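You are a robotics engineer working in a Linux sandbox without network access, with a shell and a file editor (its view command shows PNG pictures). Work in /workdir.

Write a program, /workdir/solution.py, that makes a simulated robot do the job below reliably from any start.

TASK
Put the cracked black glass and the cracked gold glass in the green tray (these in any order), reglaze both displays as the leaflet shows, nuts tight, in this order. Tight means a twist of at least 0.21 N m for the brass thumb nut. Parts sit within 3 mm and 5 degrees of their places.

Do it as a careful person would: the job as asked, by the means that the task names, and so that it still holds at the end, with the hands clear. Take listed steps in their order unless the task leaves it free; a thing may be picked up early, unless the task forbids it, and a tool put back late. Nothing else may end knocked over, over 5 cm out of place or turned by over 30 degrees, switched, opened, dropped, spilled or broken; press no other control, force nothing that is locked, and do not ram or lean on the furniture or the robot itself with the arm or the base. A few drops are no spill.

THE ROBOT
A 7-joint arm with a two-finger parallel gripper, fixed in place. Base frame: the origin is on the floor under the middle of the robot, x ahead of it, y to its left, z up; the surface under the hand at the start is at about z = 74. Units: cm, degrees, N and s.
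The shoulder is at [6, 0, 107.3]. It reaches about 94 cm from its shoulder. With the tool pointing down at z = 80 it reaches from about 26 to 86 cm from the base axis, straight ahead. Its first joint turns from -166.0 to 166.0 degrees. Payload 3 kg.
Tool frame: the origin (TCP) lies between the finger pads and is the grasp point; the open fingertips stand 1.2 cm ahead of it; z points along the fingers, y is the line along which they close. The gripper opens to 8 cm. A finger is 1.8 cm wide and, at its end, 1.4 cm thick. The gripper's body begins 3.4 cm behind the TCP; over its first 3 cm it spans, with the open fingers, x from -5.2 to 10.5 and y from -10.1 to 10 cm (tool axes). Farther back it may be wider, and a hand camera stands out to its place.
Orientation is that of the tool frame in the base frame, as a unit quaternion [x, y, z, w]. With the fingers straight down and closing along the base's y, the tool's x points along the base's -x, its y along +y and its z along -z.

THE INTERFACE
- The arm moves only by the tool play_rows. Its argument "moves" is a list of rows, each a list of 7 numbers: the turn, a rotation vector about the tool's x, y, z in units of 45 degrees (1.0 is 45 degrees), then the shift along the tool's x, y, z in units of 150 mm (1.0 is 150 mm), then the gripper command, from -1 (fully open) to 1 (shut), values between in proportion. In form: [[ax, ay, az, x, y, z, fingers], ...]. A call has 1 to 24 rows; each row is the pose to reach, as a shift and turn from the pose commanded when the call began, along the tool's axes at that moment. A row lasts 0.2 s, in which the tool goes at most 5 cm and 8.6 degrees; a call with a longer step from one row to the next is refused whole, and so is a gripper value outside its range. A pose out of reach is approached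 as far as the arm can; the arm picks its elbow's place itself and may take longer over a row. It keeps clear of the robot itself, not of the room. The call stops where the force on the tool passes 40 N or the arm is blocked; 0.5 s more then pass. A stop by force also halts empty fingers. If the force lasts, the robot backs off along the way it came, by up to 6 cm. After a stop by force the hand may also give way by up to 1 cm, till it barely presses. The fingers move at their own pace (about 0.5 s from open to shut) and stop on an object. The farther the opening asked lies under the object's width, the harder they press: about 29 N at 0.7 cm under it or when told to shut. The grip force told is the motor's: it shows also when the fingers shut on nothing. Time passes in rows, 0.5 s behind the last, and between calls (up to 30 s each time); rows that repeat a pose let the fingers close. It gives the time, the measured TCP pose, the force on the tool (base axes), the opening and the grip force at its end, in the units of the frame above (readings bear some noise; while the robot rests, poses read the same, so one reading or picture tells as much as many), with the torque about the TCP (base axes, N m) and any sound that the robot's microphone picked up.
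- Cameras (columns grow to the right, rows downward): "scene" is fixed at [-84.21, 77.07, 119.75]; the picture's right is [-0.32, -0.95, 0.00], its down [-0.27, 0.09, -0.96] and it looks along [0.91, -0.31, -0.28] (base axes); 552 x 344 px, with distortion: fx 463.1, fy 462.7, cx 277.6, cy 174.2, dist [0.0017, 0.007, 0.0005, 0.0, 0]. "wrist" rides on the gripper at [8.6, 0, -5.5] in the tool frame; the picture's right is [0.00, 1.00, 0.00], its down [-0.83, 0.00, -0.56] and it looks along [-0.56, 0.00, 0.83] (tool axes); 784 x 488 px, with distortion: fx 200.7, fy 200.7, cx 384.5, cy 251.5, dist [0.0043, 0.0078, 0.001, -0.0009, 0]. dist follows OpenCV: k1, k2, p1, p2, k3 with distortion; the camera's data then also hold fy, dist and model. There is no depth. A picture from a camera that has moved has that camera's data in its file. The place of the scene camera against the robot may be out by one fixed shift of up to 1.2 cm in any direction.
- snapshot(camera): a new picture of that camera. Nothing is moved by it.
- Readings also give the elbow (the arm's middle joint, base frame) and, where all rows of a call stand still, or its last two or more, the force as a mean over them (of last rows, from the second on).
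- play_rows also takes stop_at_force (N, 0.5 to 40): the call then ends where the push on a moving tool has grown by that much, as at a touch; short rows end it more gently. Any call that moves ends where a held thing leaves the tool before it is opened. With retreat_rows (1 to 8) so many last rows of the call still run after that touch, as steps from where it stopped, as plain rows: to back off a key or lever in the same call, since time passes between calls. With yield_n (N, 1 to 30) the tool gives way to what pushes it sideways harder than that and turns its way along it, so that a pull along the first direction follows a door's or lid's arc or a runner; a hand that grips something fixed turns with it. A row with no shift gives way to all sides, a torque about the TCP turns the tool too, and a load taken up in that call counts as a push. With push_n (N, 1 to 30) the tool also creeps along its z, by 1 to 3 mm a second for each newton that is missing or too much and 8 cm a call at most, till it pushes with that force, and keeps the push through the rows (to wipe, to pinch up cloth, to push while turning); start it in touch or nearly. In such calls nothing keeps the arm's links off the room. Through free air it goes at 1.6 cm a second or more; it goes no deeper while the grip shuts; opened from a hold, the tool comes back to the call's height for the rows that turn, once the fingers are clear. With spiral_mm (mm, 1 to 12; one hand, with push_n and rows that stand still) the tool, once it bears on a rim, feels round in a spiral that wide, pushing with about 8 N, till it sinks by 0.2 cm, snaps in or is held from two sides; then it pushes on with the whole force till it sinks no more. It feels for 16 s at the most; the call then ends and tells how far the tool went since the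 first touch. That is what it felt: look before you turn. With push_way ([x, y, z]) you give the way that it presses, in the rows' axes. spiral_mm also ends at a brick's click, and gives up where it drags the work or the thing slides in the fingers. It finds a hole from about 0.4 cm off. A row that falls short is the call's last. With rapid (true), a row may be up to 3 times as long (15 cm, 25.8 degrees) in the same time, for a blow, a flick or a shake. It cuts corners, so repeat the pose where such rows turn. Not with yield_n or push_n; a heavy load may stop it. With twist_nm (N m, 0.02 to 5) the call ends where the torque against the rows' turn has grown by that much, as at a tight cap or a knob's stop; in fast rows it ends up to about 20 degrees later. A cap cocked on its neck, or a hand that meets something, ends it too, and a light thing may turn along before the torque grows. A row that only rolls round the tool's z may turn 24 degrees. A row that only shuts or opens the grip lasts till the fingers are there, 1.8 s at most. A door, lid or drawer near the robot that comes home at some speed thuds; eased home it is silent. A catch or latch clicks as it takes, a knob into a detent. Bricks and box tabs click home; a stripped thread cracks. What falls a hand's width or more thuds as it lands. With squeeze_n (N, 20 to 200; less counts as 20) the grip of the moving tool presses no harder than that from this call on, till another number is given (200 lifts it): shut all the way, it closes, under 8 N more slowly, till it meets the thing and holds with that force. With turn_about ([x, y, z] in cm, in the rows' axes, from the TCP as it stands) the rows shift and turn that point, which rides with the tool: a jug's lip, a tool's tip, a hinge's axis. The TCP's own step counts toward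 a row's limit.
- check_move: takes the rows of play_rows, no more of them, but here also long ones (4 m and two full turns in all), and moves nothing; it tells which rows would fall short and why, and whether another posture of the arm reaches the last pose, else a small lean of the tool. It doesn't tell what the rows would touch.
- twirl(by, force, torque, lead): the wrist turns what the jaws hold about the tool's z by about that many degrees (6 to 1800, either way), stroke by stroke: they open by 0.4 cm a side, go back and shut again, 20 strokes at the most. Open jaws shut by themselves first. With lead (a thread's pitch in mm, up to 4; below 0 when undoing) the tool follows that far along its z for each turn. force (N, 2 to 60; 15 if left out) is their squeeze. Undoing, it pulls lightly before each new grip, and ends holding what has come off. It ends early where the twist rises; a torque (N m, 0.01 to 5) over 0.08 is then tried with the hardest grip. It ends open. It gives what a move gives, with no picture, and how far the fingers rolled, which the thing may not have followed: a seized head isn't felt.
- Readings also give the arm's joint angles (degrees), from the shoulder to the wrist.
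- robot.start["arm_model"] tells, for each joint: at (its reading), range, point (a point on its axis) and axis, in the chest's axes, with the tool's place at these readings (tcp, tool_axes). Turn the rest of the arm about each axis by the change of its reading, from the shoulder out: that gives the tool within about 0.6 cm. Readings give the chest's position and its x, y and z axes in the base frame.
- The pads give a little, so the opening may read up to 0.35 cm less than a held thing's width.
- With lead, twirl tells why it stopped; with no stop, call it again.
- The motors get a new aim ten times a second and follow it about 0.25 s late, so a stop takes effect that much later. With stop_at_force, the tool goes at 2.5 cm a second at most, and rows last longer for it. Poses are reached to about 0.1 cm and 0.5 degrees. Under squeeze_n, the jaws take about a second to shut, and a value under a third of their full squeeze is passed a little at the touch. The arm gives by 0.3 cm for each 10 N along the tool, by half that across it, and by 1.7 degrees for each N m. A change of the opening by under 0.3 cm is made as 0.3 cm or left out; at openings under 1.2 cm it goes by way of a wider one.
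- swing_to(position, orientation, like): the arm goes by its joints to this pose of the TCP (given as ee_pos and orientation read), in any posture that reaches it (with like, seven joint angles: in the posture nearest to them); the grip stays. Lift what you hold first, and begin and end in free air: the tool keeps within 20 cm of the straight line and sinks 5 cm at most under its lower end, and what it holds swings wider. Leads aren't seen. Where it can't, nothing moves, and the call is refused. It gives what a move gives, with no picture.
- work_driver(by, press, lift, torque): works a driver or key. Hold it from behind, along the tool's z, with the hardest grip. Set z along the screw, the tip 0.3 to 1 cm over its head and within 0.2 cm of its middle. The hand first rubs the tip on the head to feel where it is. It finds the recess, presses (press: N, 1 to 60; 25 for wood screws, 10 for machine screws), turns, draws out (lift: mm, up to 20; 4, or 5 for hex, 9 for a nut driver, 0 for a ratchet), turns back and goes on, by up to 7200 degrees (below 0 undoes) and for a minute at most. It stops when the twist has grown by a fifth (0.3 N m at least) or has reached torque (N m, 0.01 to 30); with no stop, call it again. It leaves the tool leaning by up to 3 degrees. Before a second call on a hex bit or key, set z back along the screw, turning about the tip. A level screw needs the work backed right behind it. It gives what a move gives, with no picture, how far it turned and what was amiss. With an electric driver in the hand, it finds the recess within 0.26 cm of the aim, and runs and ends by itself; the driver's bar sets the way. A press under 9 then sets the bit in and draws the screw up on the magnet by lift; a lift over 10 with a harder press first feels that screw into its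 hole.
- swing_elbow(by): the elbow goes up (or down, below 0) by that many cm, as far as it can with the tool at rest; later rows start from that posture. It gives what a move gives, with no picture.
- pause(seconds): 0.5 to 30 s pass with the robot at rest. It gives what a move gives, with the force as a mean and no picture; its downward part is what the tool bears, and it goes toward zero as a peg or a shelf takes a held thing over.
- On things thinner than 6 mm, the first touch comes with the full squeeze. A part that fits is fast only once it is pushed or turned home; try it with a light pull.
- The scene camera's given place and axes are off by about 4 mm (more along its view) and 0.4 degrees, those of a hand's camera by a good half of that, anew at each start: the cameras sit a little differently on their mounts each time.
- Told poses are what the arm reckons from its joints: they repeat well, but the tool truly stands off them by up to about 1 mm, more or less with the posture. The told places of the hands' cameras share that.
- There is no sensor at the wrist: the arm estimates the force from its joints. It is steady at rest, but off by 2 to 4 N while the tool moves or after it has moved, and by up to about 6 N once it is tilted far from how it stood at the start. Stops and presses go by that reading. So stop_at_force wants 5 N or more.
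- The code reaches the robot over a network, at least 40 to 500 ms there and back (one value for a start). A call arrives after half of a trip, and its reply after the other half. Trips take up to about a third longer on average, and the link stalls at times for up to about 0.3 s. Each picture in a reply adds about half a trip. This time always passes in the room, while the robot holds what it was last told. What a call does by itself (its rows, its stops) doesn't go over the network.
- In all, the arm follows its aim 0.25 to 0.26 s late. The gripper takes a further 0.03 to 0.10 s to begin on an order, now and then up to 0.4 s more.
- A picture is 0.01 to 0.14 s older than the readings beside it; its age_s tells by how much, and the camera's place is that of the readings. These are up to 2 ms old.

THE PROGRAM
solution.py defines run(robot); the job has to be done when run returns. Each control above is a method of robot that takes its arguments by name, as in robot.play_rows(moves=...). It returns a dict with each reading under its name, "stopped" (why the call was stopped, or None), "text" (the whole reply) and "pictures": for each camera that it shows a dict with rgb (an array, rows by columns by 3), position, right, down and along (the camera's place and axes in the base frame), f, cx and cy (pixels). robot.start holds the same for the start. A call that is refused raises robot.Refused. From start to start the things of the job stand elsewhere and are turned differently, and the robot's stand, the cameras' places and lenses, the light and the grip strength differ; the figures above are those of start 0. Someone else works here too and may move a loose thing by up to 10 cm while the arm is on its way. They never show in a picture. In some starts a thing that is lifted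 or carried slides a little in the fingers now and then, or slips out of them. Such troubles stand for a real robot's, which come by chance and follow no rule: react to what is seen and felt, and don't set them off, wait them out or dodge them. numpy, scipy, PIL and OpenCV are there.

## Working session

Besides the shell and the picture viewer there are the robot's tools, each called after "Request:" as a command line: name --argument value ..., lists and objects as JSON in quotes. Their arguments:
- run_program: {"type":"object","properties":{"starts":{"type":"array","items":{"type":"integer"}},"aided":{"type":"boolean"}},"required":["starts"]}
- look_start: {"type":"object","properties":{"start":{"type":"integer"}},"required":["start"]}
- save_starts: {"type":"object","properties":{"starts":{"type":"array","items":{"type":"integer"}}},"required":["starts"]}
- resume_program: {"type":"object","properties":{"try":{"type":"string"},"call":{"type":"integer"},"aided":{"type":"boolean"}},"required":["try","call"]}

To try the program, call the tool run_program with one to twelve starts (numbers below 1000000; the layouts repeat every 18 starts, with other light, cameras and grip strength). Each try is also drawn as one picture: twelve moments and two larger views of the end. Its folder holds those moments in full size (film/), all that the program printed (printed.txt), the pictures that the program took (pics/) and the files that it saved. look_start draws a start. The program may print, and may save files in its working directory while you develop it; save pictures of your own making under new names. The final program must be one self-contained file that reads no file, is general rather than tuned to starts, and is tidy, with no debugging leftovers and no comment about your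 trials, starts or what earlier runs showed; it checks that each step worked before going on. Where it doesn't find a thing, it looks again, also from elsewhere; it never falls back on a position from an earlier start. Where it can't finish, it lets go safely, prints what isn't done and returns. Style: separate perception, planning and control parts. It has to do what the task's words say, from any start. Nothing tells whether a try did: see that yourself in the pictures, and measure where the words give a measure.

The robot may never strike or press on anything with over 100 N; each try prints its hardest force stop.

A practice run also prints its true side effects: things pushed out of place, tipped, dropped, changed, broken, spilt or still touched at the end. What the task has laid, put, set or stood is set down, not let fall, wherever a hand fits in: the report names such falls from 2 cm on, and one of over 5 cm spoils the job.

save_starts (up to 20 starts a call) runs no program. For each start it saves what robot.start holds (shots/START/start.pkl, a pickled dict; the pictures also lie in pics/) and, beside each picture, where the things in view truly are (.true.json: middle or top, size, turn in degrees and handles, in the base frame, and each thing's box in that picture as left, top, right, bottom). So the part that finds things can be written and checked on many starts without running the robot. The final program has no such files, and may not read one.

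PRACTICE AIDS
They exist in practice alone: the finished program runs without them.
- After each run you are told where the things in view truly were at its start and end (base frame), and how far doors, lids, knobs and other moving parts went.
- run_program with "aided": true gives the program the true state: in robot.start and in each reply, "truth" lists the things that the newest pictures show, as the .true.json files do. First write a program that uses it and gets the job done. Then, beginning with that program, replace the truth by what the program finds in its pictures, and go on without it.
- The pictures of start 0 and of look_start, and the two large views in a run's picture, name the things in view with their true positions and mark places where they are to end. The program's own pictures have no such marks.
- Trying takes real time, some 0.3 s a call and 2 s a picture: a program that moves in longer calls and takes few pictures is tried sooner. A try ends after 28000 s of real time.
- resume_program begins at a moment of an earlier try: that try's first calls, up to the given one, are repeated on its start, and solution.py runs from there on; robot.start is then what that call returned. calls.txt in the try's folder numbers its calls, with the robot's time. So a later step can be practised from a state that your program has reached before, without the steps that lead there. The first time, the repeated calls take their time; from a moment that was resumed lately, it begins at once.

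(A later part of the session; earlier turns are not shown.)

Request:
run_program --starts '[9,18,19,20,21,22]' --aided true

```text
start 9: the program ran to its end; ended at 49 s after 30 calls; force stops 0; side effects: none; picture: runs/007_start9/film.png
truly, at the start (base frame, cm): cracked black glass middle [40.0, 39.3, 76.8], turned -76.0 degrees; scrap top [64.1, 35.3, 74.4], turned -112.0 degrees; cracked gold glass middle [42.1, 30.3, 76.8], turned -76.0 degrees; bare display middle [38.4, 38.9, 76.6], turned -76.0 degrees; new white glass middle [42.2, -9.6, 76.6], turned -88.0 degrees; orange press pad middle [43.7, 50.8, 76.7], turned -105.0 degrees; black guide bar middle [67.2, 11.9, 74.7], turned -116.0 degrees; bare display middle [40.6, 30.0, 76.6], turned -76.0 degrees; new white glass middle [42.6, -18.8, 76.6], turned -88.0 degrees; orange press pad middle [61.6, 53.7, 76.7], turned -79.0 degrees; black guide bar middle [34.3, 12.1, 74.7], turned -88.0 degrees; clear press plate middle [59.2, -18.1, 75.7], turned 96.0 degrees; brass thumb nut middle [41.2, -27.7, 74.7], turned 131.0 degrees; brass thumb nut middle [32.2, -14.3, 74.7], turned 80.0 degrees; bonding mould middle [51.5, 11.1, 76.8], turned -90.0 degrees; display rest middle [39.5, 34.4, 75.2], turned -76.0 degrees
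truly, at the end (base frame, cm): cracked black glass middle [40.0, 39.3, 76.8], turned -76.0 degrees; scrap top [64.1, 35.3, 74.4], turned -112.0 degrees; cracked gold glass middle [42.1, 30.3, 76.8], turned -76.0 degrees; bare display middle [38.4, 38.9, 76.6], turned -76.0 degrees; new white glass middle [42.2, -9.6, 76.6], turned -88.0 degrees; orange press pad middle [43.7, 50.8, 76.7], turned -105.0 degrees; black guide bar middle [67.2, 11.9, 74.7], turned -116.0 degrees; bare display middle [40.6, 30.0, 76.6], turned -76.0 degrees; new white glass middle [42.6, -18.8, 76.6], turned -88.0 degrees; orange press pad middle [61.6, 53.7, 76.7], turned -79.0 degrees; black guide bar middle [34.3, 12.1, 74.7], turned -88.0 degrees; clear press plate middle [59.2, -18.1, 75.7], turned 96.0 degrees; brass thumb nut middle [41.2, -27.7, 74.7], turned 131.0 degrees; brass thumb nut middle [32.2, -14.3, 74.7], turned 80.0 degrees; green tray middle [64.1, 35.3, 75.2], turned -112.0 degrees; display rest middle [39.5, 34.4, 75.2], turned -76.0 degrees
{'stopped': None, 'text': 'would fall short: row 1 (row 1: the arm is stretched; short by 40.0 cm and 0.0 degrees; no clear posture reaches the last pose from here)', 'would fall short': 'row 1 (row 1: the arm is stretched; short by 40.0 cm and 0.0 degrees; no clear posture reaches the last pose from here)', 'truth': [{'name': 'cracked black glass', 'centre': [40.0, 39.3, 76.8], 'size': [5.8, 12.2, 0.2], 'yaw': -76.0, 'tilt': 0, 'foot_top_z': [76.7, 76.9]}, {'name': 'scrap', 'top': [64.1, 35.3, 74.4], 'size': [15.4, 14.4], 'yaw': -112.0}, {'name': 'cracked gold glass', 'centre': [42.1, 30.3, 76.8], 'size': [5.8, 12.2, 0.2], 'yaw': -76.0, 'tilt': 0, 'foot_top_z': [76.7, 76.9]}, {'name': 'bare display', 'centre': [38.4, 38.9, 76.6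], 'size': [5.4, 11.2, 0.2], 'yaw': -76.0, 'tilt': 0, 'foot_top_z': [76.5, 76.7]}, {'name': 'new white glass', 'centre': [42.2, -9.6, 76.6], 'size': [5.8, 12.2, 0.2], 'yaw': -88.0, 'tilt': 0, 'foot_top_z': [76.5, 76.7]}, {'name': 'orange press pad', 'centre': [43.7, 50.8, 76.7], 'size': [5.6, 11.8, 0.4], 'yaw': -105.0, 'tilt': 0, 'foot_top_z': [76.5, 76.9]}, {'name': 'black guide bar', 'centre': [67.2, 11.9, 74.7], 'size': [17.0, 2.4, 1.5], 'yaw': -116.0, 'tilt': 0, 'foot_top_z': [74.0, 75.5]}, {'name': 'bare display', 'centre': [40.6, 30.0, 76.6], 'size': [5.4, 11.2, 0.2], 'yaw': -76.0, 'tilt': 0, 'foot_top_z': [76.5, 76.7]}, {'name': 'new white glass', 'centre': [42.6, -18.8, 76.6], 'size': [5.8, 12.2, 0.2], 'yaw': -88.0, 'tilt': 0, 'foot_top_z': [76.5, 76.7]}, {'name': 'orange press pad', 'centre': [61.6, 53.7, 76.7], 'size': [5.6, 11.8, 0.4], 'yaw': -79.0, 'tilt': 0, 'foot_top_z': [76.5, 76.9]}, {'name': 'black guide bar', 'centre': [34.3, 12.1, 74.7], 'size': [17.0, 2.4, 1.5], 'yaw': -88.0, 'tilt': 0, 'foot_top_z': [74.0, 75.5]}, {'name': 'clear press plate', 'centre': [59.2, -18.1, 75.7], 'size': [22.0, 13.2, 3.5], 'yaw': 96.0, 'tilt': 0, 'foot_top_z': [74.0, 77.5]}, {'name': 'brass thumb nut', 'centre': [41.2, -27.7, 74.7], 'size': [3.0, 3.0, 1.5], 'yaw': 131.0, 'tilt': 0, 'foot_top_z': [74.0, 75.5]}, {'name': 'brass thumb nut', 'centre': [32.2, -14.3, 74.7], 'size': [3.0, 3.0, 1.5], 'yaw': 80.0, 'tilt': 0, 'foot_top_z': [74.0, 75.5]}, {'name': 'green tray', 'centre': [64.1, 35.3, 75.2], 'size': [16.0, 15.0, 2.5], 'yaw': -112.0, 'tilt': 0, 'foot_top_z': [74.0, 76.5]}, {'name': 'display rest', 'centre': [39.5, 34.4, 75.2], 'size': [14.0, 10.0, 2.5], 'yaw': -76.0, 'tilt': 0, 'foot_top_z': [74.0, 76.5]}], 'pictures': {}}

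start 18: the program ran to its end; ended at 57 s after 29 calls; force stops 0; side effects: none; picture: runs/007_start18/film.png
truly, at the start (base frame, cm): cracked black glass middle [14.1, 47.9, 76.8], turned -59.0 degrees; scrap top [30.2, 59.8, 74.4], turned 132.0 degrees; cracked gold glass middle [18.8, 40.0, 76.8], turned -59.0 degrees; bare display middle [12.7, 47.1, 76.6], turned -59.0 degrees; new white glass middle [45.7, 15.6, 76.6], turned -53.0 degrees; orange press pad middle [6.8, 56.6, 76.7], turned -20.0 degrees; black guide bar middle [54.4, 40.2, 74.7], turned -30.0 degrees; bare display middle [17.4, 39.2, 76.6], turned -59.0 degrees; new white glass middle [51.3, 8.3, 76.6], turned -53.0 degrees; orange press pad middle [18.6, 67.9, 76.7], turned -56.0 degrees; black guide bar middle [28.2, 21.6, 74.7], turned -55.0 degrees; clear press plate middle [69.1, 22.5, 75.7], turned -36.0 degrees; brass thumb nut middle [65.1, 8.4, 74.7], turned 166.0 degrees; brass thumb nut middle [57.6, -3.7, 74.7], turned 20.0 degrees; bonding mould middle [39.2, 33.7, 76.8], turned -45.0 degrees; new glass rest middle [48.5, 12.0, 75.2], turned -53.0 degrees
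truly, at the end (base frame, cm): cracked black glass middle [14.1, 47.9, 76.8], turned -59.0 degrees; scrap top [30.2, 59.8, 74.4], turned 132.0 degrees; cracked gold glass middle [18.8, 40.0, 76.8], turned -59.0 degrees; bare display middle [12.7, 47.1, 76.6], turned -59.0 degrees; new white glass middle [45.7, 15.6, 76.6], turned -53.0 degrees; orange press pad middle [6.8, 56.6, 76.7], turned -20.0 degrees; black guide bar middle [54.4, 40.2, 74.7], turned -30.0 degrees; bare display middle [17.4, 39.2, 76.6], turned -59.0 degrees; new white glass middle [51.3, 8.3, 76.6], turned -53.0 degrees; orange press pad middle [18.6, 67.9, 76.7], turned -56.0 degrees; black guide bar middle [28.2, 21.6, 74.7], turned -55.0 degrees; clear press plate middle [69.1, 22.5, 75.7], turned -36.0 degrees; brass thumb nut middle [65.1, 8.4, 74.7], turned 166.0 degrees; brass thumb nut middle [57.6, -3.7, 74.7], turned 20.0 degrees; green tray middle [30.2, 59.8, 75.2], turned 132.0 degrees; press pad rest middle [18.6, 67.9, 75.2], turned -56.0 degrees

start 19: the program ran to its end; ended at 49 s after 29 calls; force stops 0; side effects: none; picture: runs/007_start19/film.png
truly, at the start (base frame, cm): cracked black glass middle [9.9, 62.6, 76.8], turned -45.0 degrees; scrap top [28.7, 66.5, 74.4], turned -133.0 degrees; cracked gold glass middle [16.4, 56.1, 76.8], turned -45.0 degrees; bare display middle [8.8, 61.4, 76.6], turned -45.0 degrees; new white glass middle [47.6, 29.9, 76.6], turned -46.0 degrees; orange press pad middle [0.5, 68.1, 76.7], turned -51.0 degrees; black guide bar middle [52.3, 57.9, 74.7], turned 118.0 degrees; bare display middle [15.3, 55.0, 76.6], turned -45.0 degrees; new white glass middle [53.9, 23.3, 76.6], turned -46.0 degrees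; orange press pad middle [19.1, 83.8, 76.7], turned -35.0 degrees; black guide bar middle [25.6, 36.9, 74.7], turned 133.0 degrees; clear press plate middle [67.1, 36.1, 75.7], turned -25.0 degrees; brass thumb nut middle [51.0, 9.9, 74.7], turned 57.0 degrees; brass thumb nut middle [57.2, 12.9, 74.7], turned 116.0 degrees; new glass rest middle [50.8, 26.6, 75.2], turned -46.0 degrees; bonding mould middle [39.2, 47.8, 76.8], turned -45.0 degrees
truly, at the end (base frame, cm): cracked black glass middle [9.9, 62.6, 76.8], turned -45.0 degrees; scrap top [28.7, 66.5, 74.4], turned -133.0 degrees; cracked gold glass middle [16.4, 56.1, 76.8], turned -45.0 degrees; bare display middle [8.8, 61.4, 76.6], turned -45.0 degrees; new white glass middle [47.6, 29.9, 76.6], turned -46.0 degrees; orange press pad middle [0.5, 68.1, 76.7], turned -51.0 degrees; black guide bar middle [52.3, 57.9, 74.7], turned 118.0 degrees; bare display middle [15.3, 55.0, 76.6], turned -45.0 degrees; new white glass middle [53.9, 23.3, 76.6], turned -46.0 degrees; orange press pad middle [19.1, 83.8, 76.7], turned -35.0 degrees; black guide bar middle [25.6, 36.9, 74.7], turned 133.0 degrees; clear press plate middle [67.1, 36.1, 75.7], turned -25.0 degrees; brass thumb nut middle [51.0, 9.9, 74.7], turned 57.0 degrees; brass thumb nut middle [57.2, 12.9, 74.7], turned 116.0 degrees; green tray middle [28.7, 66.5, 75.2], turned -133.0 degrees; display rest middle [12.0, 58.2, 75.2], turned -45.0 degrees

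start 20: the program ran to its end; ended at 50 s after 29 calls; force stops 0; side effects: none; picture: runs/007_start20/film.png
truly, at the start (base frame, cm): cracked black glass middle [6.7, 49.7, 76.8], turned -34.0 degrees; scrap top [27.3, 62.1, 74.4], turned -156.0 degrees; cracked gold glass middle [14.2, 44.5, 76.8], turned -34.0 degrees; bare display middle [5.8, 48.4, 76.6], turned -34.0 degrees; new white glass middle [39.5, 15.4, 76.6], turned -53.0 degrees; orange press pad middle [0.5, 56.5, 76.7], turned -42.0 degrees; black guide bar middle [47.3, 49.5, 74.7], turned -81.0 degrees; bare display middle [13.3, 43.2, 76.6], turned -34.0 degrees; new white glass middle [45.0, 8.1, 76.6], turned -53.0 degrees; orange press pad middle [13.2, 71.5, 76.7], turned -37.0 degrees; black guide bar middle [20.4, 30.3, 74.7], turned -16.0 degrees; clear press plate middle [66.1, 25.9, 75.7], turned 150.0 degrees; brass thumb nut middle [57.7, 16.3, 74.7], turned -131.0 degrees; brass thumb nut middle [50.9, 21.1, 74.7], turned 175.0 degrees; display rest middle [9.5, 45.8, 75.2], turned -34.0 degrees; green tray middle [27.3, 62.1, 75.2], turned -156.0 degrees
truly, at the end (base frame, cm): cracked black glass middle [6.7, 49.7, 76.8], turned -34.0 degrees; scrap top [27.3, 62.1, 74.4], turned -156.0 degrees; cracked gold glass middle [14.2, 44.5, 76.8], turned -34.0 degrees; bare display middle [5.8, 48.4, 76.6], turned -34.0 degrees; new white glass middle [39.5, 15.4, 76.6], turned -53.0 degrees; orange press pad middle [0.5, 56.5, 76.7], turned -42.0 degrees; black guide bar middle [47.3, 49.5, 74.7], turned -81.0 degrees; bare display middle [13.3, 43.2, 76.6], turned -34.0 degrees; new white glass middle [45.0, 8.1, 76.6], turned -53.0 degrees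; orange press pad middle [13.2, 71.5, 76.7], turned -37.0 degrees; black guide bar middle [20.4, 30.3, 74.7], turned -16.0 degrees; clear press plate middle [66.1, 25.9, 75.7], turned 150.0 degrees; brass thumb nut middle [57.7, 16.3, 74.7], turned -131.0 degrees; brass thumb nut middle [50.9, 21.1, 74.7], turned 175.0 degrees; green tray middle [27.3, 62.1, 75.2], turned -156.0 degrees; press pad rest middle [13.2, 71.5, 75.2], turned -37.0 degrees

start 21: the program ran to its end; ended at 50 s after 29 calls; force stops 0; side effects: none; picture: runs/007_start21/film.png
truly, at the start (base frame, cm): cracked black glass middle [38.9, 36.4, 76.8], turned -86.0 degrees; scrap top [66.1, 29.1, 74.4], turned -93.0 degrees; cracked gold glass middle [39.6, 27.2, 76.8], turned -86.0 degrees; bare display middle [37.3, 36.2, 76.6], turned -86.0 degrees; new white glass middle [44.0, -15.2, 76.6], turned -85.0 degrees; orange press pad middle [40.3, 46.1, 76.7], turned -108.0 degrees; black guide bar middle [67.6, 5.7, 74.7], turned -108.0 degrees; bare display middle [38.0, 27.1, 76.6], turned -86.0 degrees; new white glass middle [44.7, -24.4, 76.6], turned -85.0 degrees; orange press pad middle [68.0, 47.1, 76.7], turned -101.0 degrees; black guide bar middle [36.2, 6.2, 74.7], turned 108.0 degrees; clear press plate middle [63.8, -22.3, 75.7], turned 112.0 degrees; brass thumb nut middle [33.0, -27.8, 74.7], turned 129.0 degrees; brass thumb nut middle [32.5, -17.7, 74.7], turned 82.0 degrees; press pad rest middle [40.3, 46.1, 75.2], turned -108.0 degrees; display rest middle [37.6, 31.7, 75.2], turned -86.0 degrees
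truly, at the end (base frame, cm): cracked black glass middle [38.9, 36.4, 76.8], turned -86.0 degrees; scrap top [66.1, 29.1, 74.4], turned -93.0 degrees; cracked gold glass middle [39.6, 27.2, 76.8], turned -86.0 degrees; bare display middle [37.3, 36.2, 76.6], turned -86.0 degrees; new white glass middle [44.0, -15.2, 76.6], turned -85.0 degrees; orange press pad middle [40.3, 46.1, 76.7], turned -108.0 degrees; black guide bar middle [67.6, 5.7, 74.7], turned -108.0 degrees; bare display middle [38.0, 27.1, 76.6], turned -86.0 degrees; new white glass middle [44.7, -24.4, 76.6], turned -85.0 degrees; orange press pad middle [68.0, 47.1, 76.7], turned -101.0 degrees; black guide bar middle [36.2, 6.2, 74.7], turned 108.0 degrees; clear press plate middle [63.8, -22.3, 75.7], turned 112.0 degrees; brass thumb nut middle [33.0, -27.8, 74.7], turned 129.0 degrees; brass thumb nut middle [32.5, -17.7, 74.7], turned 82.0 degrees; green tray middle [66.1, 29.1, 75.2], turned -93.0 degrees; display rest middle [37.6, 31.7, 75.2], turned -86.0 degrees

start 22: the program ran to its end; ended at 55 s after 27 calls; force stops 0; side effects: none; picture: runs/007_start22/film.png
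truly, at the start (base frame, cm): cracked black glass middle [19.1, 62.4, 76.8], turned -46.0 degrees; scrap top [35.1, 70.7, 74.4], turned -45.0 degrees; cracked gold glass middle [25.5, 55.8, 76.8], turned -46.0 degrees; bare display middle [18.0, 61.3, 76.6], turned -46.0 degrees; new white glass middle [53.4, 29.3, 76.6], turned -32.0 degrees; orange press pad middle [8.9, 69.9, 76.7], turned -42.0 degrees; black guide bar middle [53.9, 59.6, 74.7], turned 142.0 degrees; bare display middle [24.4, 54.7, 76.6], turned -46.0 degrees; new white glass middle [61.2, 24.5, 76.6], turned -32.0 degrees; orange press pad middle [21.7, 78.9, 76.7], turned -67.0 degrees; black guide bar middle [32.4, 40.3, 74.7], turned 144.0 degrees; clear press plate middle [75.7, 35.2, 75.7], turned -52.0 degrees; brass thumb nut middle [48.4, 18.9, 74.7], turned 107.0 degrees; brass thumb nut middle [62.4, 7.8, 74.7], turned 105.0 degrees; bonding mould middle [46.2, 47.8, 76.8], turned -45.0 degrees; display rest middle [21.2, 58.0, 75.2], turned -46.0 degrees
truly, at the end (base frame, cm): cracked black glass middle [19.1, 62.4, 76.8], turned -46.0 degrees; scrap top [35.1, 70.7, 74.4], turned -45.0 degrees; cracked gold glass middle [25.5, 55.8, 76.8], turned -46.0 degrees; bare display middle [18.0, 61.3, 76.6], turned -46.0 degrees; new white glass middle [53.4, 29.3, 76.6], turned -32.0 degrees; orange press pad middle [8.9, 69.9, 76.7], turned -42.0 degrees; black guide bar middle [53.9, 59.6, 74.7], turned 142.0 degrees; bare display middle [24.4, 54.7, 76.6], turned -46.0 degrees; new white glass middle [61.2, 24.5, 76.6], turned -32.0 degrees; orange press pad middle [21.7, 78.9, 76.7], turned -67.0 degrees; black guide bar middle [32.4, 40.3, 74.7], turned 144.0 degrees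; clear press plate middle [75.7, 35.2, 75.7], turned -52.0 degrees; brass thumb nut middle [48.4, 18.9, 74.7], turned 107.0 degrees; brass thumb nut middle [62.4, 7.8, 74.7], turned 105.0 degrees; green tray middle [35.1, 70.7, 75.2], turned -45.0 degrees; press pad rest middle [21.7, 78.9, 75.2], turned -67.0 degrees
skip (0, 7, 14, 0, -25, 0)
```

```bash
cd /workdir && ls && wc -l src/* && cat src/a_head.py src/b_parts.py
```

```text
dev
pics
runs
shots
solution.py
src
start0
   71 src/a_head.py
   96 src/b_parts.py
  214 src/c_perception.py
   54 src/d_planning.py
   58 src/e_control.py
  493 total
"""Scrap two cracked glasses and reglaze both displays in the bonding mould.

The file has five parts: geometry helpers, the catalogue of parts, perception,
planning and control; the job at the end ties them together.
Lengths are in cm, angles in degrees and poses are 4 x 4 matrices in the base frame.
"""
from dataclasses import dataclass, field

import cv2
import numpy as np
from scipy.ndimage import gaussian_filter1d
from scipy.optimize import least_squares
from scipy.spatial.transform import Rotation


# ============================================================================
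# Geometry
# ============================================================================

def pose(x=0.0, y=0.0, z=0.0, yaw=0.0):
    """A level pose."""
    return motion([x, y, z, 0.0, 0.0, yaw])


def motion(step):
    """The pose of a shift and a rotation vector."""
    result = np.eye(4)
    result[:3, :3] = Rotation.from_rotvec(np.radians(step[3:])).as_matrix()
    result[:3, 3] = step[:3]
    return result


def step_between(start, end):
    """The shift and rotation vector from one pose to another, in the axes of the first."""
    change = np.linalg.solve(start, end)
    return np.r_[change[:3, 3], np.degrees(Rotation.from_matrix(change[:3, :3]).as_rotvec())]


def transform(frame, points):
    return np.asarray(points, float) @ frame[:3, :3].T + frame[:3, 3]


def raised(frame, height):
    return pose(z=height) @ frame


def yaw_of(frame):
    return np.degrees(np.arctan2(frame[1, 0] - frame[0, 1], frame[0, 0] + frame[1, 1]))


def tilt_of(frame):
    return np.degrees(np.arccos(np.clip(frame[2, 2], -1.0, 1.0)))


def levelled(frame):
    return pose(*frame[:3, 3], yaw_of(frame))


def apart(first, second):
    """The distance between two poses, seen from above."""
    return float(np.hypot(*(first[:2, 3] - second[:2, 3])))


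def wrap(angle, period=360.0):
    return (angle + period / 2) % period - period / 2


def box(x, y, z):
    """The corners of a box that is given by three ranges."""
    return np.array([(a, b, c) for a in x for b in y for c in z], float)


# ============================================================================
# Catalogue: what the parts look like
# ============================================================================
# A part's origin is the middle of its underside. Its edges are rows of
# (point, outward normal, depth of the wall under the edge, index of a tone);
# the tone is the mix of red, green and blue that is greater inside the edge.

TONES = np.array([(-.33, -.34, -.33), (.2, .3, .5), (-.7, 0, .7), (.7, 0, -.7),
                  (.7, -.7, 0), (-.7, .7, 0), (.3, 0, -1), (-1, 0, .4)], np.float32)
DARK, WHITE, BLUE, YELLOW, RED, GREEN, GOLD, TINTED = range(len(TONES))


def line(start, end, z, tone, wall=0.0, trim=0.2):
    """An edge that has the inside on its left."""
    start, end = np.array(start, float), np.array(end, float)
    length = np.linalg.norm(end - start)
    along = (end - start) / length
    stations = np.linspace(trim, length - trim, max(2, round(length / 0.35)))
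    return np.array([[*(start + s * along), z, along[1], -along[0], wall, tone] for s in stations])


def outline(corners, z, tone, wall=0.0, trim=0.2):
    following = corners[1:] + corners[:1]
    return np.vstack([line(a, b, z, tone, wall, trim) for a, b in zip(corners, following)])


def rectangle(x, y, z, tone, wall=0.0, trim=0.2):
    corners = [(x[0], y[0]), (x[1], y[0]), (x[1], y[1]), (x[0], y[1])]
    return outline(corners, z, tone, wall, trim)


def circle(x, y, radius, z, tone, wall=0.0, count=16):
    angles = np.arange(count) * 2 * np.pi / count
    return np.array([[x + radius * c, y + radius * s, z, c, s, wall, tone]
                     for c, s in zip(np.cos(angles), np.sin(angles))])


def inverted(edges):
    """The same edges with the inside on their other side."""
    return edges * [1, 1, 1, -1, -1, 1, 1]


@dataclass(eq=False)
class Kind:
    name: str
    size: tuple
    edges: np.ndarray
    symmetry: float = 360.0       # the turn after which it looks the same
    height: float = 0.0           # of its underside over the bench, as supplied

    @property
    def corners(self):
        width, length, thickness = self.size
        return box((-width / 2, width / 2), (-length / 2, length / 2), (0, thickness))


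BASE_HEIGHT, BED_HEIGHT, REST_HEIGHT, STUD_HEIGHT = 2.0, 0.5, 2.5, 3.65
BED_X, BAR_Y, STUD_X = 4.2, 6.4, 9.8

BEDS = [rectangle((x - 2.2, x + 2.2), (-5, 5), BED_HEIGHT, BLUE, BED_HEIGHT, 0.3)
        for x in (-BED_X, BED_X)]
YELLOW_LABEL = rectangle((-8.5, 8.5), (-8.9, -7.7), 0, YELLOW)
WHITE_LABEL = rectangle((-8.5, 8.5), (7.7, 8.9), 0, WHITE)
MOULD = Kind("bonding mould", (23, 18, 0.5), np.vstack([*BEDS, YELLOW_LABEL, WHITE_LABEL]),
             height=BASE_HEIGHT)

TRAY = Kind("green tray", (16, 15, 2.5), rectangle((-8, 8), (-7.5, 7.5), 2.5, GREEN, 2.5, 1.0), 180)


def glass_edges(frame_tone, window_tone):
    window = rectangle((-2.55, 2.55), (-4.5, 4.6), 0.2, window_tone)
    return np.vstack([rectangle((-2.9, 2.9), (-6.1, 6.1), 0.2, frame_tone, 0.2, 0.6),
                      inverted(window)])


GOLD_GLASS = Kind("cracked gold glass", (5.8, 12.2, 0.2), glass_edges(GOLD, YELLOW),
                  height=REST_HEIGHT + 0.2)
BLACK_GLASS = Kind("cracked black glass", (5.8, 12.2, 0.2), glass_edges(DARK, DARK),
                   height=REST_HEIGHT + 0.2)
NEW_GLASS = Kind("new white glass", (5.8, 12.2, 0.2), np.vstack([
    glass_edges(WHITE, WHITE), rectangle((-1.2, 1.2), (5.2, 5.55), 0.2, DARK, trim=0.15)]),
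    height=REST_HEIGHT)
DISPLAY = Kind("bare display", (5.4, 11.2, 0.2), np.vstack([
    outline([(-2.7, -4.4), (2.7, -4.4), (2.7, 5.6), (-2.7, 5.6)], 0.2, DARK, 0.2)]),
    height=REST_HEIGHT)
PAD = Kind("orange press pad", (5.6, 11.8, 0.4),
           rectangle((-2.8, 2.8), (-5.9, 5.9), 0.4, RED, 0.4, 0.6), 180, REST_HEIGHT)
BAR = Kind("black guide bar", (17, 2.4, 1.45), np.vstack([
    outline([(-8.5, -1.2), (8.5, -1.2), (8.5, 1.2), (7.2, 1.2), (7.2, .2), (1.2, .2), (1.2, 1.2),
             (-1.2, 1.2), (-1.2, .2), (-7.2, .2), (-7.2, 1.2), (-8.5, 1.2)], 1.45, DARK, 1.45)]))
PLATE = Kind("clear press plate", (22, 13.2, 0.8), np.vstack([
    rectangle((-11, 11), (-6.6, 6.6), 0.8, TINTED, 0.8), circle(0, 0, 1.36, 3.35, DARK, 1.5, 32)]), 180)
NUT = Kind("brass thumb nut", (3, 3, 1.45), np.vstack([
    circle(0, 0, 1.47, 1.45, GOLD, 1.45, 28), circle(0, 0, 0.42, 1.45, DARK, count=12)]), 0)
```

```bash
cd /workdir && cat src/c_perception.py src/d_planning.py src/e_control.py; cat /tmp/run.py; cat dev/t1.py
```

```text
# ============================================================================
# Perception
# ============================================================================

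class Calibration:
    """Corrections to what a camera tells: its mount (6), focal length, centre (2) and k1."""
    SPREAD = np.array([.3, .3, .3, .3, .3, .3, .7, .7, .7, .002])

    def __init__(self):
        self.values = np.zeros(len(self.SPREAD))


class Picture:
    """A picture with the camera that took it and the pixels that can be trusted."""

    def __init__(self, shot, calibration):
        self.rgb = np.asarray(shot["rgb"], np.float32)
        self.calibration = calibration
        self.lens = [shot["f"], shot.get("fy", shot["f"]), shot["cx"], shot["cy"]]
        self.distortion = list(shot.get("dist", [0.0] * 5))
        self.told = np.eye(4)
        axes = np.column_stack([shot["right"], shot["down"], shot["along"]])
        self.told[:3, :3] = Rotation.from_matrix(axes).as_matrix()
        self.told[:3, 3] = shot["position"]
        self.clear = np.zeros(self.rgb.shape[:2], np.uint8)
        self.clear[4:-4, 4:-4] = 1

    @property
    def camera(self):
        return self.told @ motion(self.calibration.values[:6])

    def project(self, points):
        """Pixels of points; those out of the field of view land far off the picture."""
        camera = self.camera
        local = (points - camera[:3, 3]) @ camera[:3, :3]
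        depth = np.maximum(local[..., 2], 1e-3)
        x, y = np.clip(local[..., 0] / depth, -3, 3), np.clip(local[..., 1] / depth, -3, 3)
        df, dx, dy, dk = self.calibration.values[6:]
        fx, fy, cx, cy = self.lens
        k1, k2, p1, p2, k3 = self.distortion
        r2 = x * x + y * y
        radial = 1 + r2 * (k1 + dk + r2 * (k2 + r2 * k3))
        u = (fx + df) * (x * radial + 2 * p1 * x * y + p2 * (r2 + 2 * x * x)) + cx + dx - 0.5
        v = (fy + df) * (y * radial + p1 * (r2 + 2 * y * y) + 2 * p2 * x * y) + cy + dy - 0.5
        return np.stack([u, v], axis=-1)

    def sample(self, pixels, image=None, mode=cv2.INTER_LINEAR):
        grid = pixels.astype(np.float32)
        return cv2.remap(self.rgb if image is None else image, grid[..., 0], grid[..., 1], mode)

    def sees(self, pixels):
        return self.sample(np.atleast_3d(pixels.T).T.reshape(-1, 1, 2), self.clear,
                           cv2.INTER_NEAREST).reshape(pixels.shape[:-1]) > 0

    def cover(self, corners, margin=4):
        """Distrust the pixels behind a convex body."""
        pixels = np.clip(self.project(corners), -3000, 3000)
        hull = cv2.convexHull(pixels.astype(np.int32))
        cv2.fillConvexPoly(self.clear, hull, 0)
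        cv2.polylines(self.clear, [hull], True, 0, 2 * margin)

    def cover_gripper(self, tool, opening):
        """Distrust the pixels behind the fingers and the hand."""
        for side in (-1, 1):
            tip = box((-.9, .9), (opening / 2, opening / 2 + 1.5), (-.6, 1.2))
            shank = np.vstack([box((-.9, .9), (opening / 2 + 1, opening / 2 + 1.6), (-.5,)),
                               box((-1.1, 1.1), (opening / 2 + .6, opening / 2 + 2.9), (-3.4,))])
            for body in (tip, shank):
                self.cover(transform(tool, body * [1, side, 1]), 6)
        self.cover(transform(tool, box((-5, 2.6), (-10, 10), (-3.4, -5))), 6)


@dataclass
class Sighting:
    pose: np.ndarray
    support: float                # share of the visible edge points that the picture confirms
    visible: float                # share of the edge points that could be checked


def find_edges(picture, edges, frame, reach):
    """Search along each edge's normal, `reach` pixels either way, for a step of its tone.

    Returns the edge points in view (in the part's frame), the pixels found for them,
    the normals in the picture and which of the points were found at all.
    """
    points, normals = edges[:, :3].copy(), np.c_[edges[:, 3:5], np.zeros(len(edges))]
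    eye = np.linalg.solve(frame, picture.camera[:, 3])[:3]
    points[:, 2] -= edges[:, 5] * (((eye - points) * normals).sum(1) > 0)
    pixels = picture.project(transform(frame, points))
    in_view = picture.sees(pixels)
    points, normals, pixels = points[in_view], normals[in_view], pixels[in_view]
    if not len(points):
        return points, pixels, pixels, np.zeros(0, bool)
    along = picture.project(transform(frame, points + 0.02 * np.cross([0, 0, 1], normals))) - pixels
    along /= np.linalg.norm(along, axis=1, keepdims=True) + 1e-12
    outward = np.c_[-along[:, 1], along[:, 0]]
    offsets = np.arange(-reach - 2.5, reach + 2.6, 0.25)
    grid = pixels[:, None] + offsets[None, :, None] * outward[:, None]
    colours = sum(picture.sample(grid + k * along[:, None], mode=cv2.INTER_CUBIC) for k in (-1, 0, 1))
    profile = np.einsum("nsc,nc->ns", colours / 3, TONES[edges[in_view, 6].astype(int)])
    slope = -4 * gaussian_filter1d(profile, 2.5, axis=1, order=1)
    peaks = (slope >= np.roll(slope, 1, 1)) & (slope > np.roll(slope, -1, 1)) & (abs(offsets) <= reach)
    merit = np.where(peaks, slope * np.exp(-0.8 * (offsets / reach) ** 2), 0)
    best, rows = merit.argmax(1).clip(1, len(offsets) - 2), np.arange(len(points))
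    before, top, after = (slope[rows, best + k] for k in (-1, 0, 1))
    fraction = np.clip((after - before) / (2 * (2 * top - before - after) + 1e-9), -1, 1)
    found = pixels + (offsets[best] + 0.25 * fraction)[:, None] * outward
    return points, found, outward, peaks[rows, best] & (top > 2.0)


def misfit(picture, frame, matches):
    """How many pixels the found edges lie off those of a part at this pose."""
    points, found, outward, valid = matches
    return ((picture.project(transform(frame, points[valid])) - found[valid]) * outward[valid]).sum(1)


def fit(edges, guess, pictures, spread, reaches=(4, 3, 2, 1.5)):
    """Refine a pose on the edges; `spread` tells how far each of its six numbers may be off."""
    spread, step = np.asarray(spread, float), np.zeros(6)
    for reach in reaches:
        matches = [find_edges(p, edges, guess @ motion(step), reach) for p in pictures]
        scale = max(0.3, reach / 5)

        def errors(trial):
            frame = guess @ motion(trial)
            return np.concatenate([misfit(p, frame, m) for p, m in zip(pictures, matches)])

        for _ in range(4):
            error = errors(step)
            slopes = np.column_stack([errors(step + 1e-3 * axis) - error for axis in np.eye(6)]) / 1e-3
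            weighted = slopes.T / (scale ** 2 + error ** 2) / 4
            step -= np.linalg.solve(weighted @ slopes + np.diag(spread ** -2),
                                    weighted @ error + step / spread ** 2)
    checked = sum(len(m[0]) for m in matches)
    return Sighting(guess @ motion(step), (abs(errors(step)) < 0.9).sum() / max(checked, 1),
                    checked / (len(edges) * len(pictures)))


def calibrate(calibration, pictures, guess):
    """Fit the wrist camera's corrections and the mould's pose to pictures from all round."""
    def apply(numbers):
        calibration.values = numbers[4:] * Calibration.SPREAD
        return guess @ pose(*numbers[:4])

    numbers = np.r_[np.zeros(4), calibration.values / Calibration.SPREAD]
    for reach in (9, 6, 4, 2.5, 1.5):
        mould = apply(numbers)
        matches = [find_edges(p, MOULD.edges, mould, reach) for p in pictures]

        def errors(trial):
            frame = apply(trial)
            return np.concatenate([misfit(p, frame, m) for p, m in zip(pictures, matches)] + [trial[4:]])

        numbers = least_squares(errors, numbers, loss="soft_l1", f_scale=reach / 6, max_nfev=12).x
    return fit(MOULD.edges, apply(numbers), pictures, [1e-4] * 6, (1.5,))


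def search(kind, pictures, area, extent, turns=None, count=4, scale=4.0):
    """The best matches of a part that lies in the xy plane of the pose `area`.

    The pictures are redrawn as seen from above at `scale` pixels a cm, and the part's
    edges are slid and turned over them, `extent` cm either way from the area's origin.
    Returns pairs of a score (at most 1) and a pose, the best first.
    """
    edges = kind.edges
    radius = np.hypot(edges[:, 0], edges[:, 1]).max()
    border = int(radius * scale) + 2
    half = (np.array(extent) * scale).astype(int)
    xs, ys = (np.arange(-h - border, h + border + 1) / scale for h in half)
    layers = np.c_[edges[:, 2], edges[:, 6]]
    slopes = {tuple(layer): slope_map(pictures, area @ pose(z=layer[0]), xs, ys, TONES[int(layer[1])])
              for layer in np.unique(layers, axis=0)}
    if turns is None:
        turns = np.arange(0, max(kind.symmetry, 1), min(6.0, 100 / (radius * scale)))
    columns, rows = 2 * half + 1
    best, best_turn = np.full((rows, columns), -1, np.float32), np.zeros((rows, columns))
    for turn in turns:
        turned = pose(yaw=turn)[:2, :2].T
        spots = np.rint(edges[:, :2] @ turned * scale).astype(int) + border
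        score, across = np.zeros_like(best), {}
        for (i, j), (nx, ny), layer in zip(spots, (edges[:, 3:5] @ turned).round(2), layers):
            key = (nx, ny, *layer)
            if key not in across:
                slope_x, slope_y = slopes[key[2:]]
                across[key] = cv2.addWeighted(slope_x, -nx, slope_y, -ny, 0)
            score += across[key][j:j + rows, i:i + columns]
        best_turn[score > best] = turn
        np.maximum(best, score, out=best)
    matches = []
    for _ in range(count):
        j, i = np.unravel_index(best.argmax(), best.shape)
        place = pose(xs[i + border], ys[j + border], 0, best_turn[j, i])
        matches.append((float(best[j, i]) / len(edges), area @ place))
        cv2.circle(best, (int(i), int(j)), int(0.7 * min(kind.size[:2]) * scale), -1, -1)
    return matches


def slope_map(pictures, plane, xs, ys, tone):
    """The direction in which a tone rises, at each spot of a plane; shorter where it is faint."""
    x, y = np.meshgrid(xs, ys)
    points = transform(plane, np.stack([x, y, np.zeros_like(x)], axis=-1))
    total, weight = np.zeros((2, *x.shape), np.float32), np.zeros(x.shape, np.float32)
    for picture in pictures:
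        pixels = picture.project(points)
        seen = cv2.erode(picture.sample(pixels, picture.clear, cv2.INTER_NEAREST), np.ones((3, 3)))
        drawn = picture.sample(pixels, cv2.GaussianBlur(picture.rgb @ tone, (0, 0), 0.6))
        drawn = cv2.GaussianBlur(drawn, (0, 0), 0.7)
        slope = np.array([cv2.Sobel(drawn, -1, 1, 0), cv2.Sobel(drawn, -1, 0, 1)]) / 8
        nearness = seen * np.linalg.norm(points - picture.camera[:3, 3], axis=-1) ** -3
        total += nearness * slope / (np.hypot(*slope) + 4)
        weight += nearness
    return total / np.maximum(weight, 1e-12)


# ============================================================================
# Planning
# ============================================================================

POINTING_DOWN = motion([0, 0, 0, 0, 180, 0])
WRIST_TURN = (-108.0, 195.0)      # the tool's heading, counted from the arm's own direction
WRIST_BEHIND, WRIST_ASIDE, WRIST_REACH = 20.7, 8.8, 70.5


def tool_pose(x, y, z, heading, pitch=0.0, roll=0.0):
    """The tool pointing down, with its camera looking towards `heading`."""
    return pose(x, y, z, heading) @ motion([0, 0, 0, roll, -pitch, 0]) @ POINTING_DOWN


def heading_of(tool):
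    return yaw_of(tool @ POINTING_DOWN)


class Kinematics:
    """What the arm can reach, and the way between two poses that its wrist allows."""

    def __init__(self, start):
        self.shoulder = np.add(start["chest position"], start["arm_model"]["point"][0])

    def bearing(self, tool):
        wrist = tool[:3, 3] - WRIST_BEHIND * tool[:3, 2] - self.shoulder
        return np.degrees(np.arctan2(wrist[1], wrist[0]))

    def wrist_turn(self, tool):
        middle = np.mean(WRIST_TURN)
        return middle + wrap(heading_of(tool) - self.bearing(tool) - middle)

    def reaches(self, tool):
        to_flange = tool[:3, 3] - WRIST_BEHIND * tool[:3, 2] - self.shoulder
        axial = to_flange @ tool[:3, 2]
        radial = np.sqrt(to_flange @ to_flange - axial ** 2) - WRIST_ASIDE
        return (np.hypot(axial, radial) < WRIST_REACH and radial > 15
                and WRIST_TURN[0] < self.wrist_turn(tool) < WRIST_TURN[1])

    def path(self, start, end, stride):
        """Poses along a straight line, at most `stride` cm apart, easing in and out."""
        ends = []
        for tool in (start, end):
            lean = tool[:3, :3] @ tool_pose(0, 0, 0, heading_of(tool))[:3, :3].T
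            ends.append(np.r_[tool[:3, 3], Rotation.from_matrix(lean).as_rotvec(degrees=True),
                              self.bearing(tool) + self.wrist_turn(tool)])
        change = ends[1] - ends[0]
        count = max(1, int(np.ceil(max(np.linalg.norm(change[:3]) / stride,
                                       np.hypot(np.linalg.norm(change[3:6]), change[6]) / 7.5))))
        strides = np.r_[0.35, 0.7, np.ones(count - 1), 0.7, 0.35] if count > 2 else np.ones(count)
        waypoints = ends[0] + np.outer(np.cumsum(strides) / strides.sum(), change)
        return [motion(w[:6]) @ tool_pose(0, 0, 0, w[6]) for w in waypoints]


# ============================================================================
# Control
# ============================================================================

class Arm:
    """Moves the tool to poses in the base frame and takes pictures with its camera."""
    WIDEST = 8.0

    def __init__(self, robot):
        self.robot = robot
        self.reading = robot.start
        self.kinematics = Kinematics(robot.start)
        self.calibration = Calibration()
        self.aim = self.tool
        self.asked_opening = self.WIDEST

    @property
    def tool(self):
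        result = np.eye(4)
        result[:3, :3] = Rotation.from_quat(self.reading["orientation"]).as_matrix()
        result[:3, 3] = self.reading["ee_pos"]
        return result

    @property
    def opening(self):
        return self.reading["grip_width"]

    def play(self, poses, **options):
        """Pass through poses; returns why the robot stopped early, or None."""
        fingers = 1 - 2 * self.asked_opening / self.WIDEST
        for first in range(0, len(poses), 24):
            batch = poses[first:first + 24]
            steps = [step_between(self.aim, p) for p in batch]
            rows = [[*map(float, s[3:] / 45), *map(float, s[:3] / 15), float(fingers)] for s in steps]
            self.reading = self.robot.play_rows(moves=rows, **options)
            self.aim = batch[-1]
            if self.reading["stopped"]:
                self.aim = self.tool
                return self.reading["stopped"]
        return None

    def move(self, *targets, stride=4.5, **options):
        poses = []
        for target in targets:
            poses += self.kinematics.path(poses[-1] if poses else self.aim, target, stride)
        return self.play(poses + poses[-1:] * 2, **options)

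    def set_opening(self, opening):
        self.asked_opening = float(np.clip(opening, 0, self.WIDEST))
        return self.play([self.aim] * 2)

    def look(self):
        shot = self.robot.snapshot(camera="wrist")["pictures"]["wrist"]
        picture = Picture(shot, self.calibration)
        picture.cover_gripper(self.tool, self.opening)
        return picture

import pickle
VIEWS=[(0,3,14,0,0,0),(-10,4,12,0,0,0),(-3,0,11,90,0,0),(-6,0,15,90,-22,0),(0,-3,13,150,0,0),(10,4,12,0,0,0),(3,0,11,-85,0,0),(0,7,14,0,-25,0),(-5,3,13,0,0,22),(5,3,13,0,0,-22),(22,3,26,0,0,0),(0,3,26,0,0,0),(-28,3,26,0,0,0)]
def run(robot):
    arm=Arm(robot)
    sc=Picture(robot.start['pictures']['scene'],Calibration())
    M=search(MOULD,[sc],pose(30,0,76),(55,80),count=1,scale=2.0)[0][1]
    arm.move(raised(arm.tool,max(0,100-arm.tool[2,3])),M@tool_pose(0,3,22,90))
    p=arm.look(); M=search(MOULD,[p],M,(10,10),count=1)[0][1]; M=fit(MOULD.edges,M,[p],[1,1,.2,.01,.01,3]).pose
    log=[]
    for v in VIEWS:
        T=M@tool_pose(v[0],v[1],v[2],90+v[3],v[4],v[5])
        if not arm.kinematics.reaches(T): print('skip',v); continue
        st=arm.move(T)
        if st: print(v,st)
        log.append((arm.tool,arm.opening,robot.snapshot(camera='wrist')['pictures']['wrist'],v,arm.reading['joint angles']))
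    pickle.dump((M,log,robot.start.get('truth')),open('survey.pkl','wb'))
    if abs(M[1,3]-11)<1:
        r=robot.check_move(moves=[[0,0,0,-4,0,1,-1]]); print(r)
import pickle,time,json
exec(''.join(open(f'/workdir/src/{n}.py').read() for n in ('a_head','b_parts','c_perception')))
def tool_of(r):
    T=np.eye(4);T[:3,:3]=Rotation.from_quat(r['orientation']).as_matrix();T[:3,3]=r['ee_pos'];return T
if __name__=='__main__':
  M={}
  for s in range(18):
    d=pickle.load(open(f'/workdir/shots/{s}/start.pkl','rb')); cal=Calibration()
    w=Picture(d['pictures']['wrist'],cal); w.cover_gripper(tool_of(d),8); sc=Picture(d['pictures']['scene'],Calibration())
    tr=[t for t in json.load(open(f'/workdir/shots/{s}/pics/000_wrist.true.json'))['things'] if 'mould' in t['name']]
    out=[]
    for p in (w,sc):
        t=time.time(); m=search(MOULD,[p],pose(30,0,76),(55,80),count=2,scale=2.0)
        f=fit(MOULD.edges,m[0][1],[p],[1,1,.2,.01,.01,3])
        out.append(f"{m[0][0]:.2f} {m[1][0]:.2f} {f.pose[:2,3].round(1)} {yaw_of(f.pose):.1f} s{f.support:.2f} v{f.visible:.2f} t{time.time()-t:.1f}")
        if p is w: M[s]=f.pose
    print(s,' | '.join(out),tr and tr[0]['centre'][:2])
    if s==4: cv2.imwrite('/tmp/a.png',(w.rgb*(.5+.5*w.clear[...,None]))[...,::-1])
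  pickle.dump(M,open('/workdir/dev/moulds.pkl','wb'))
```

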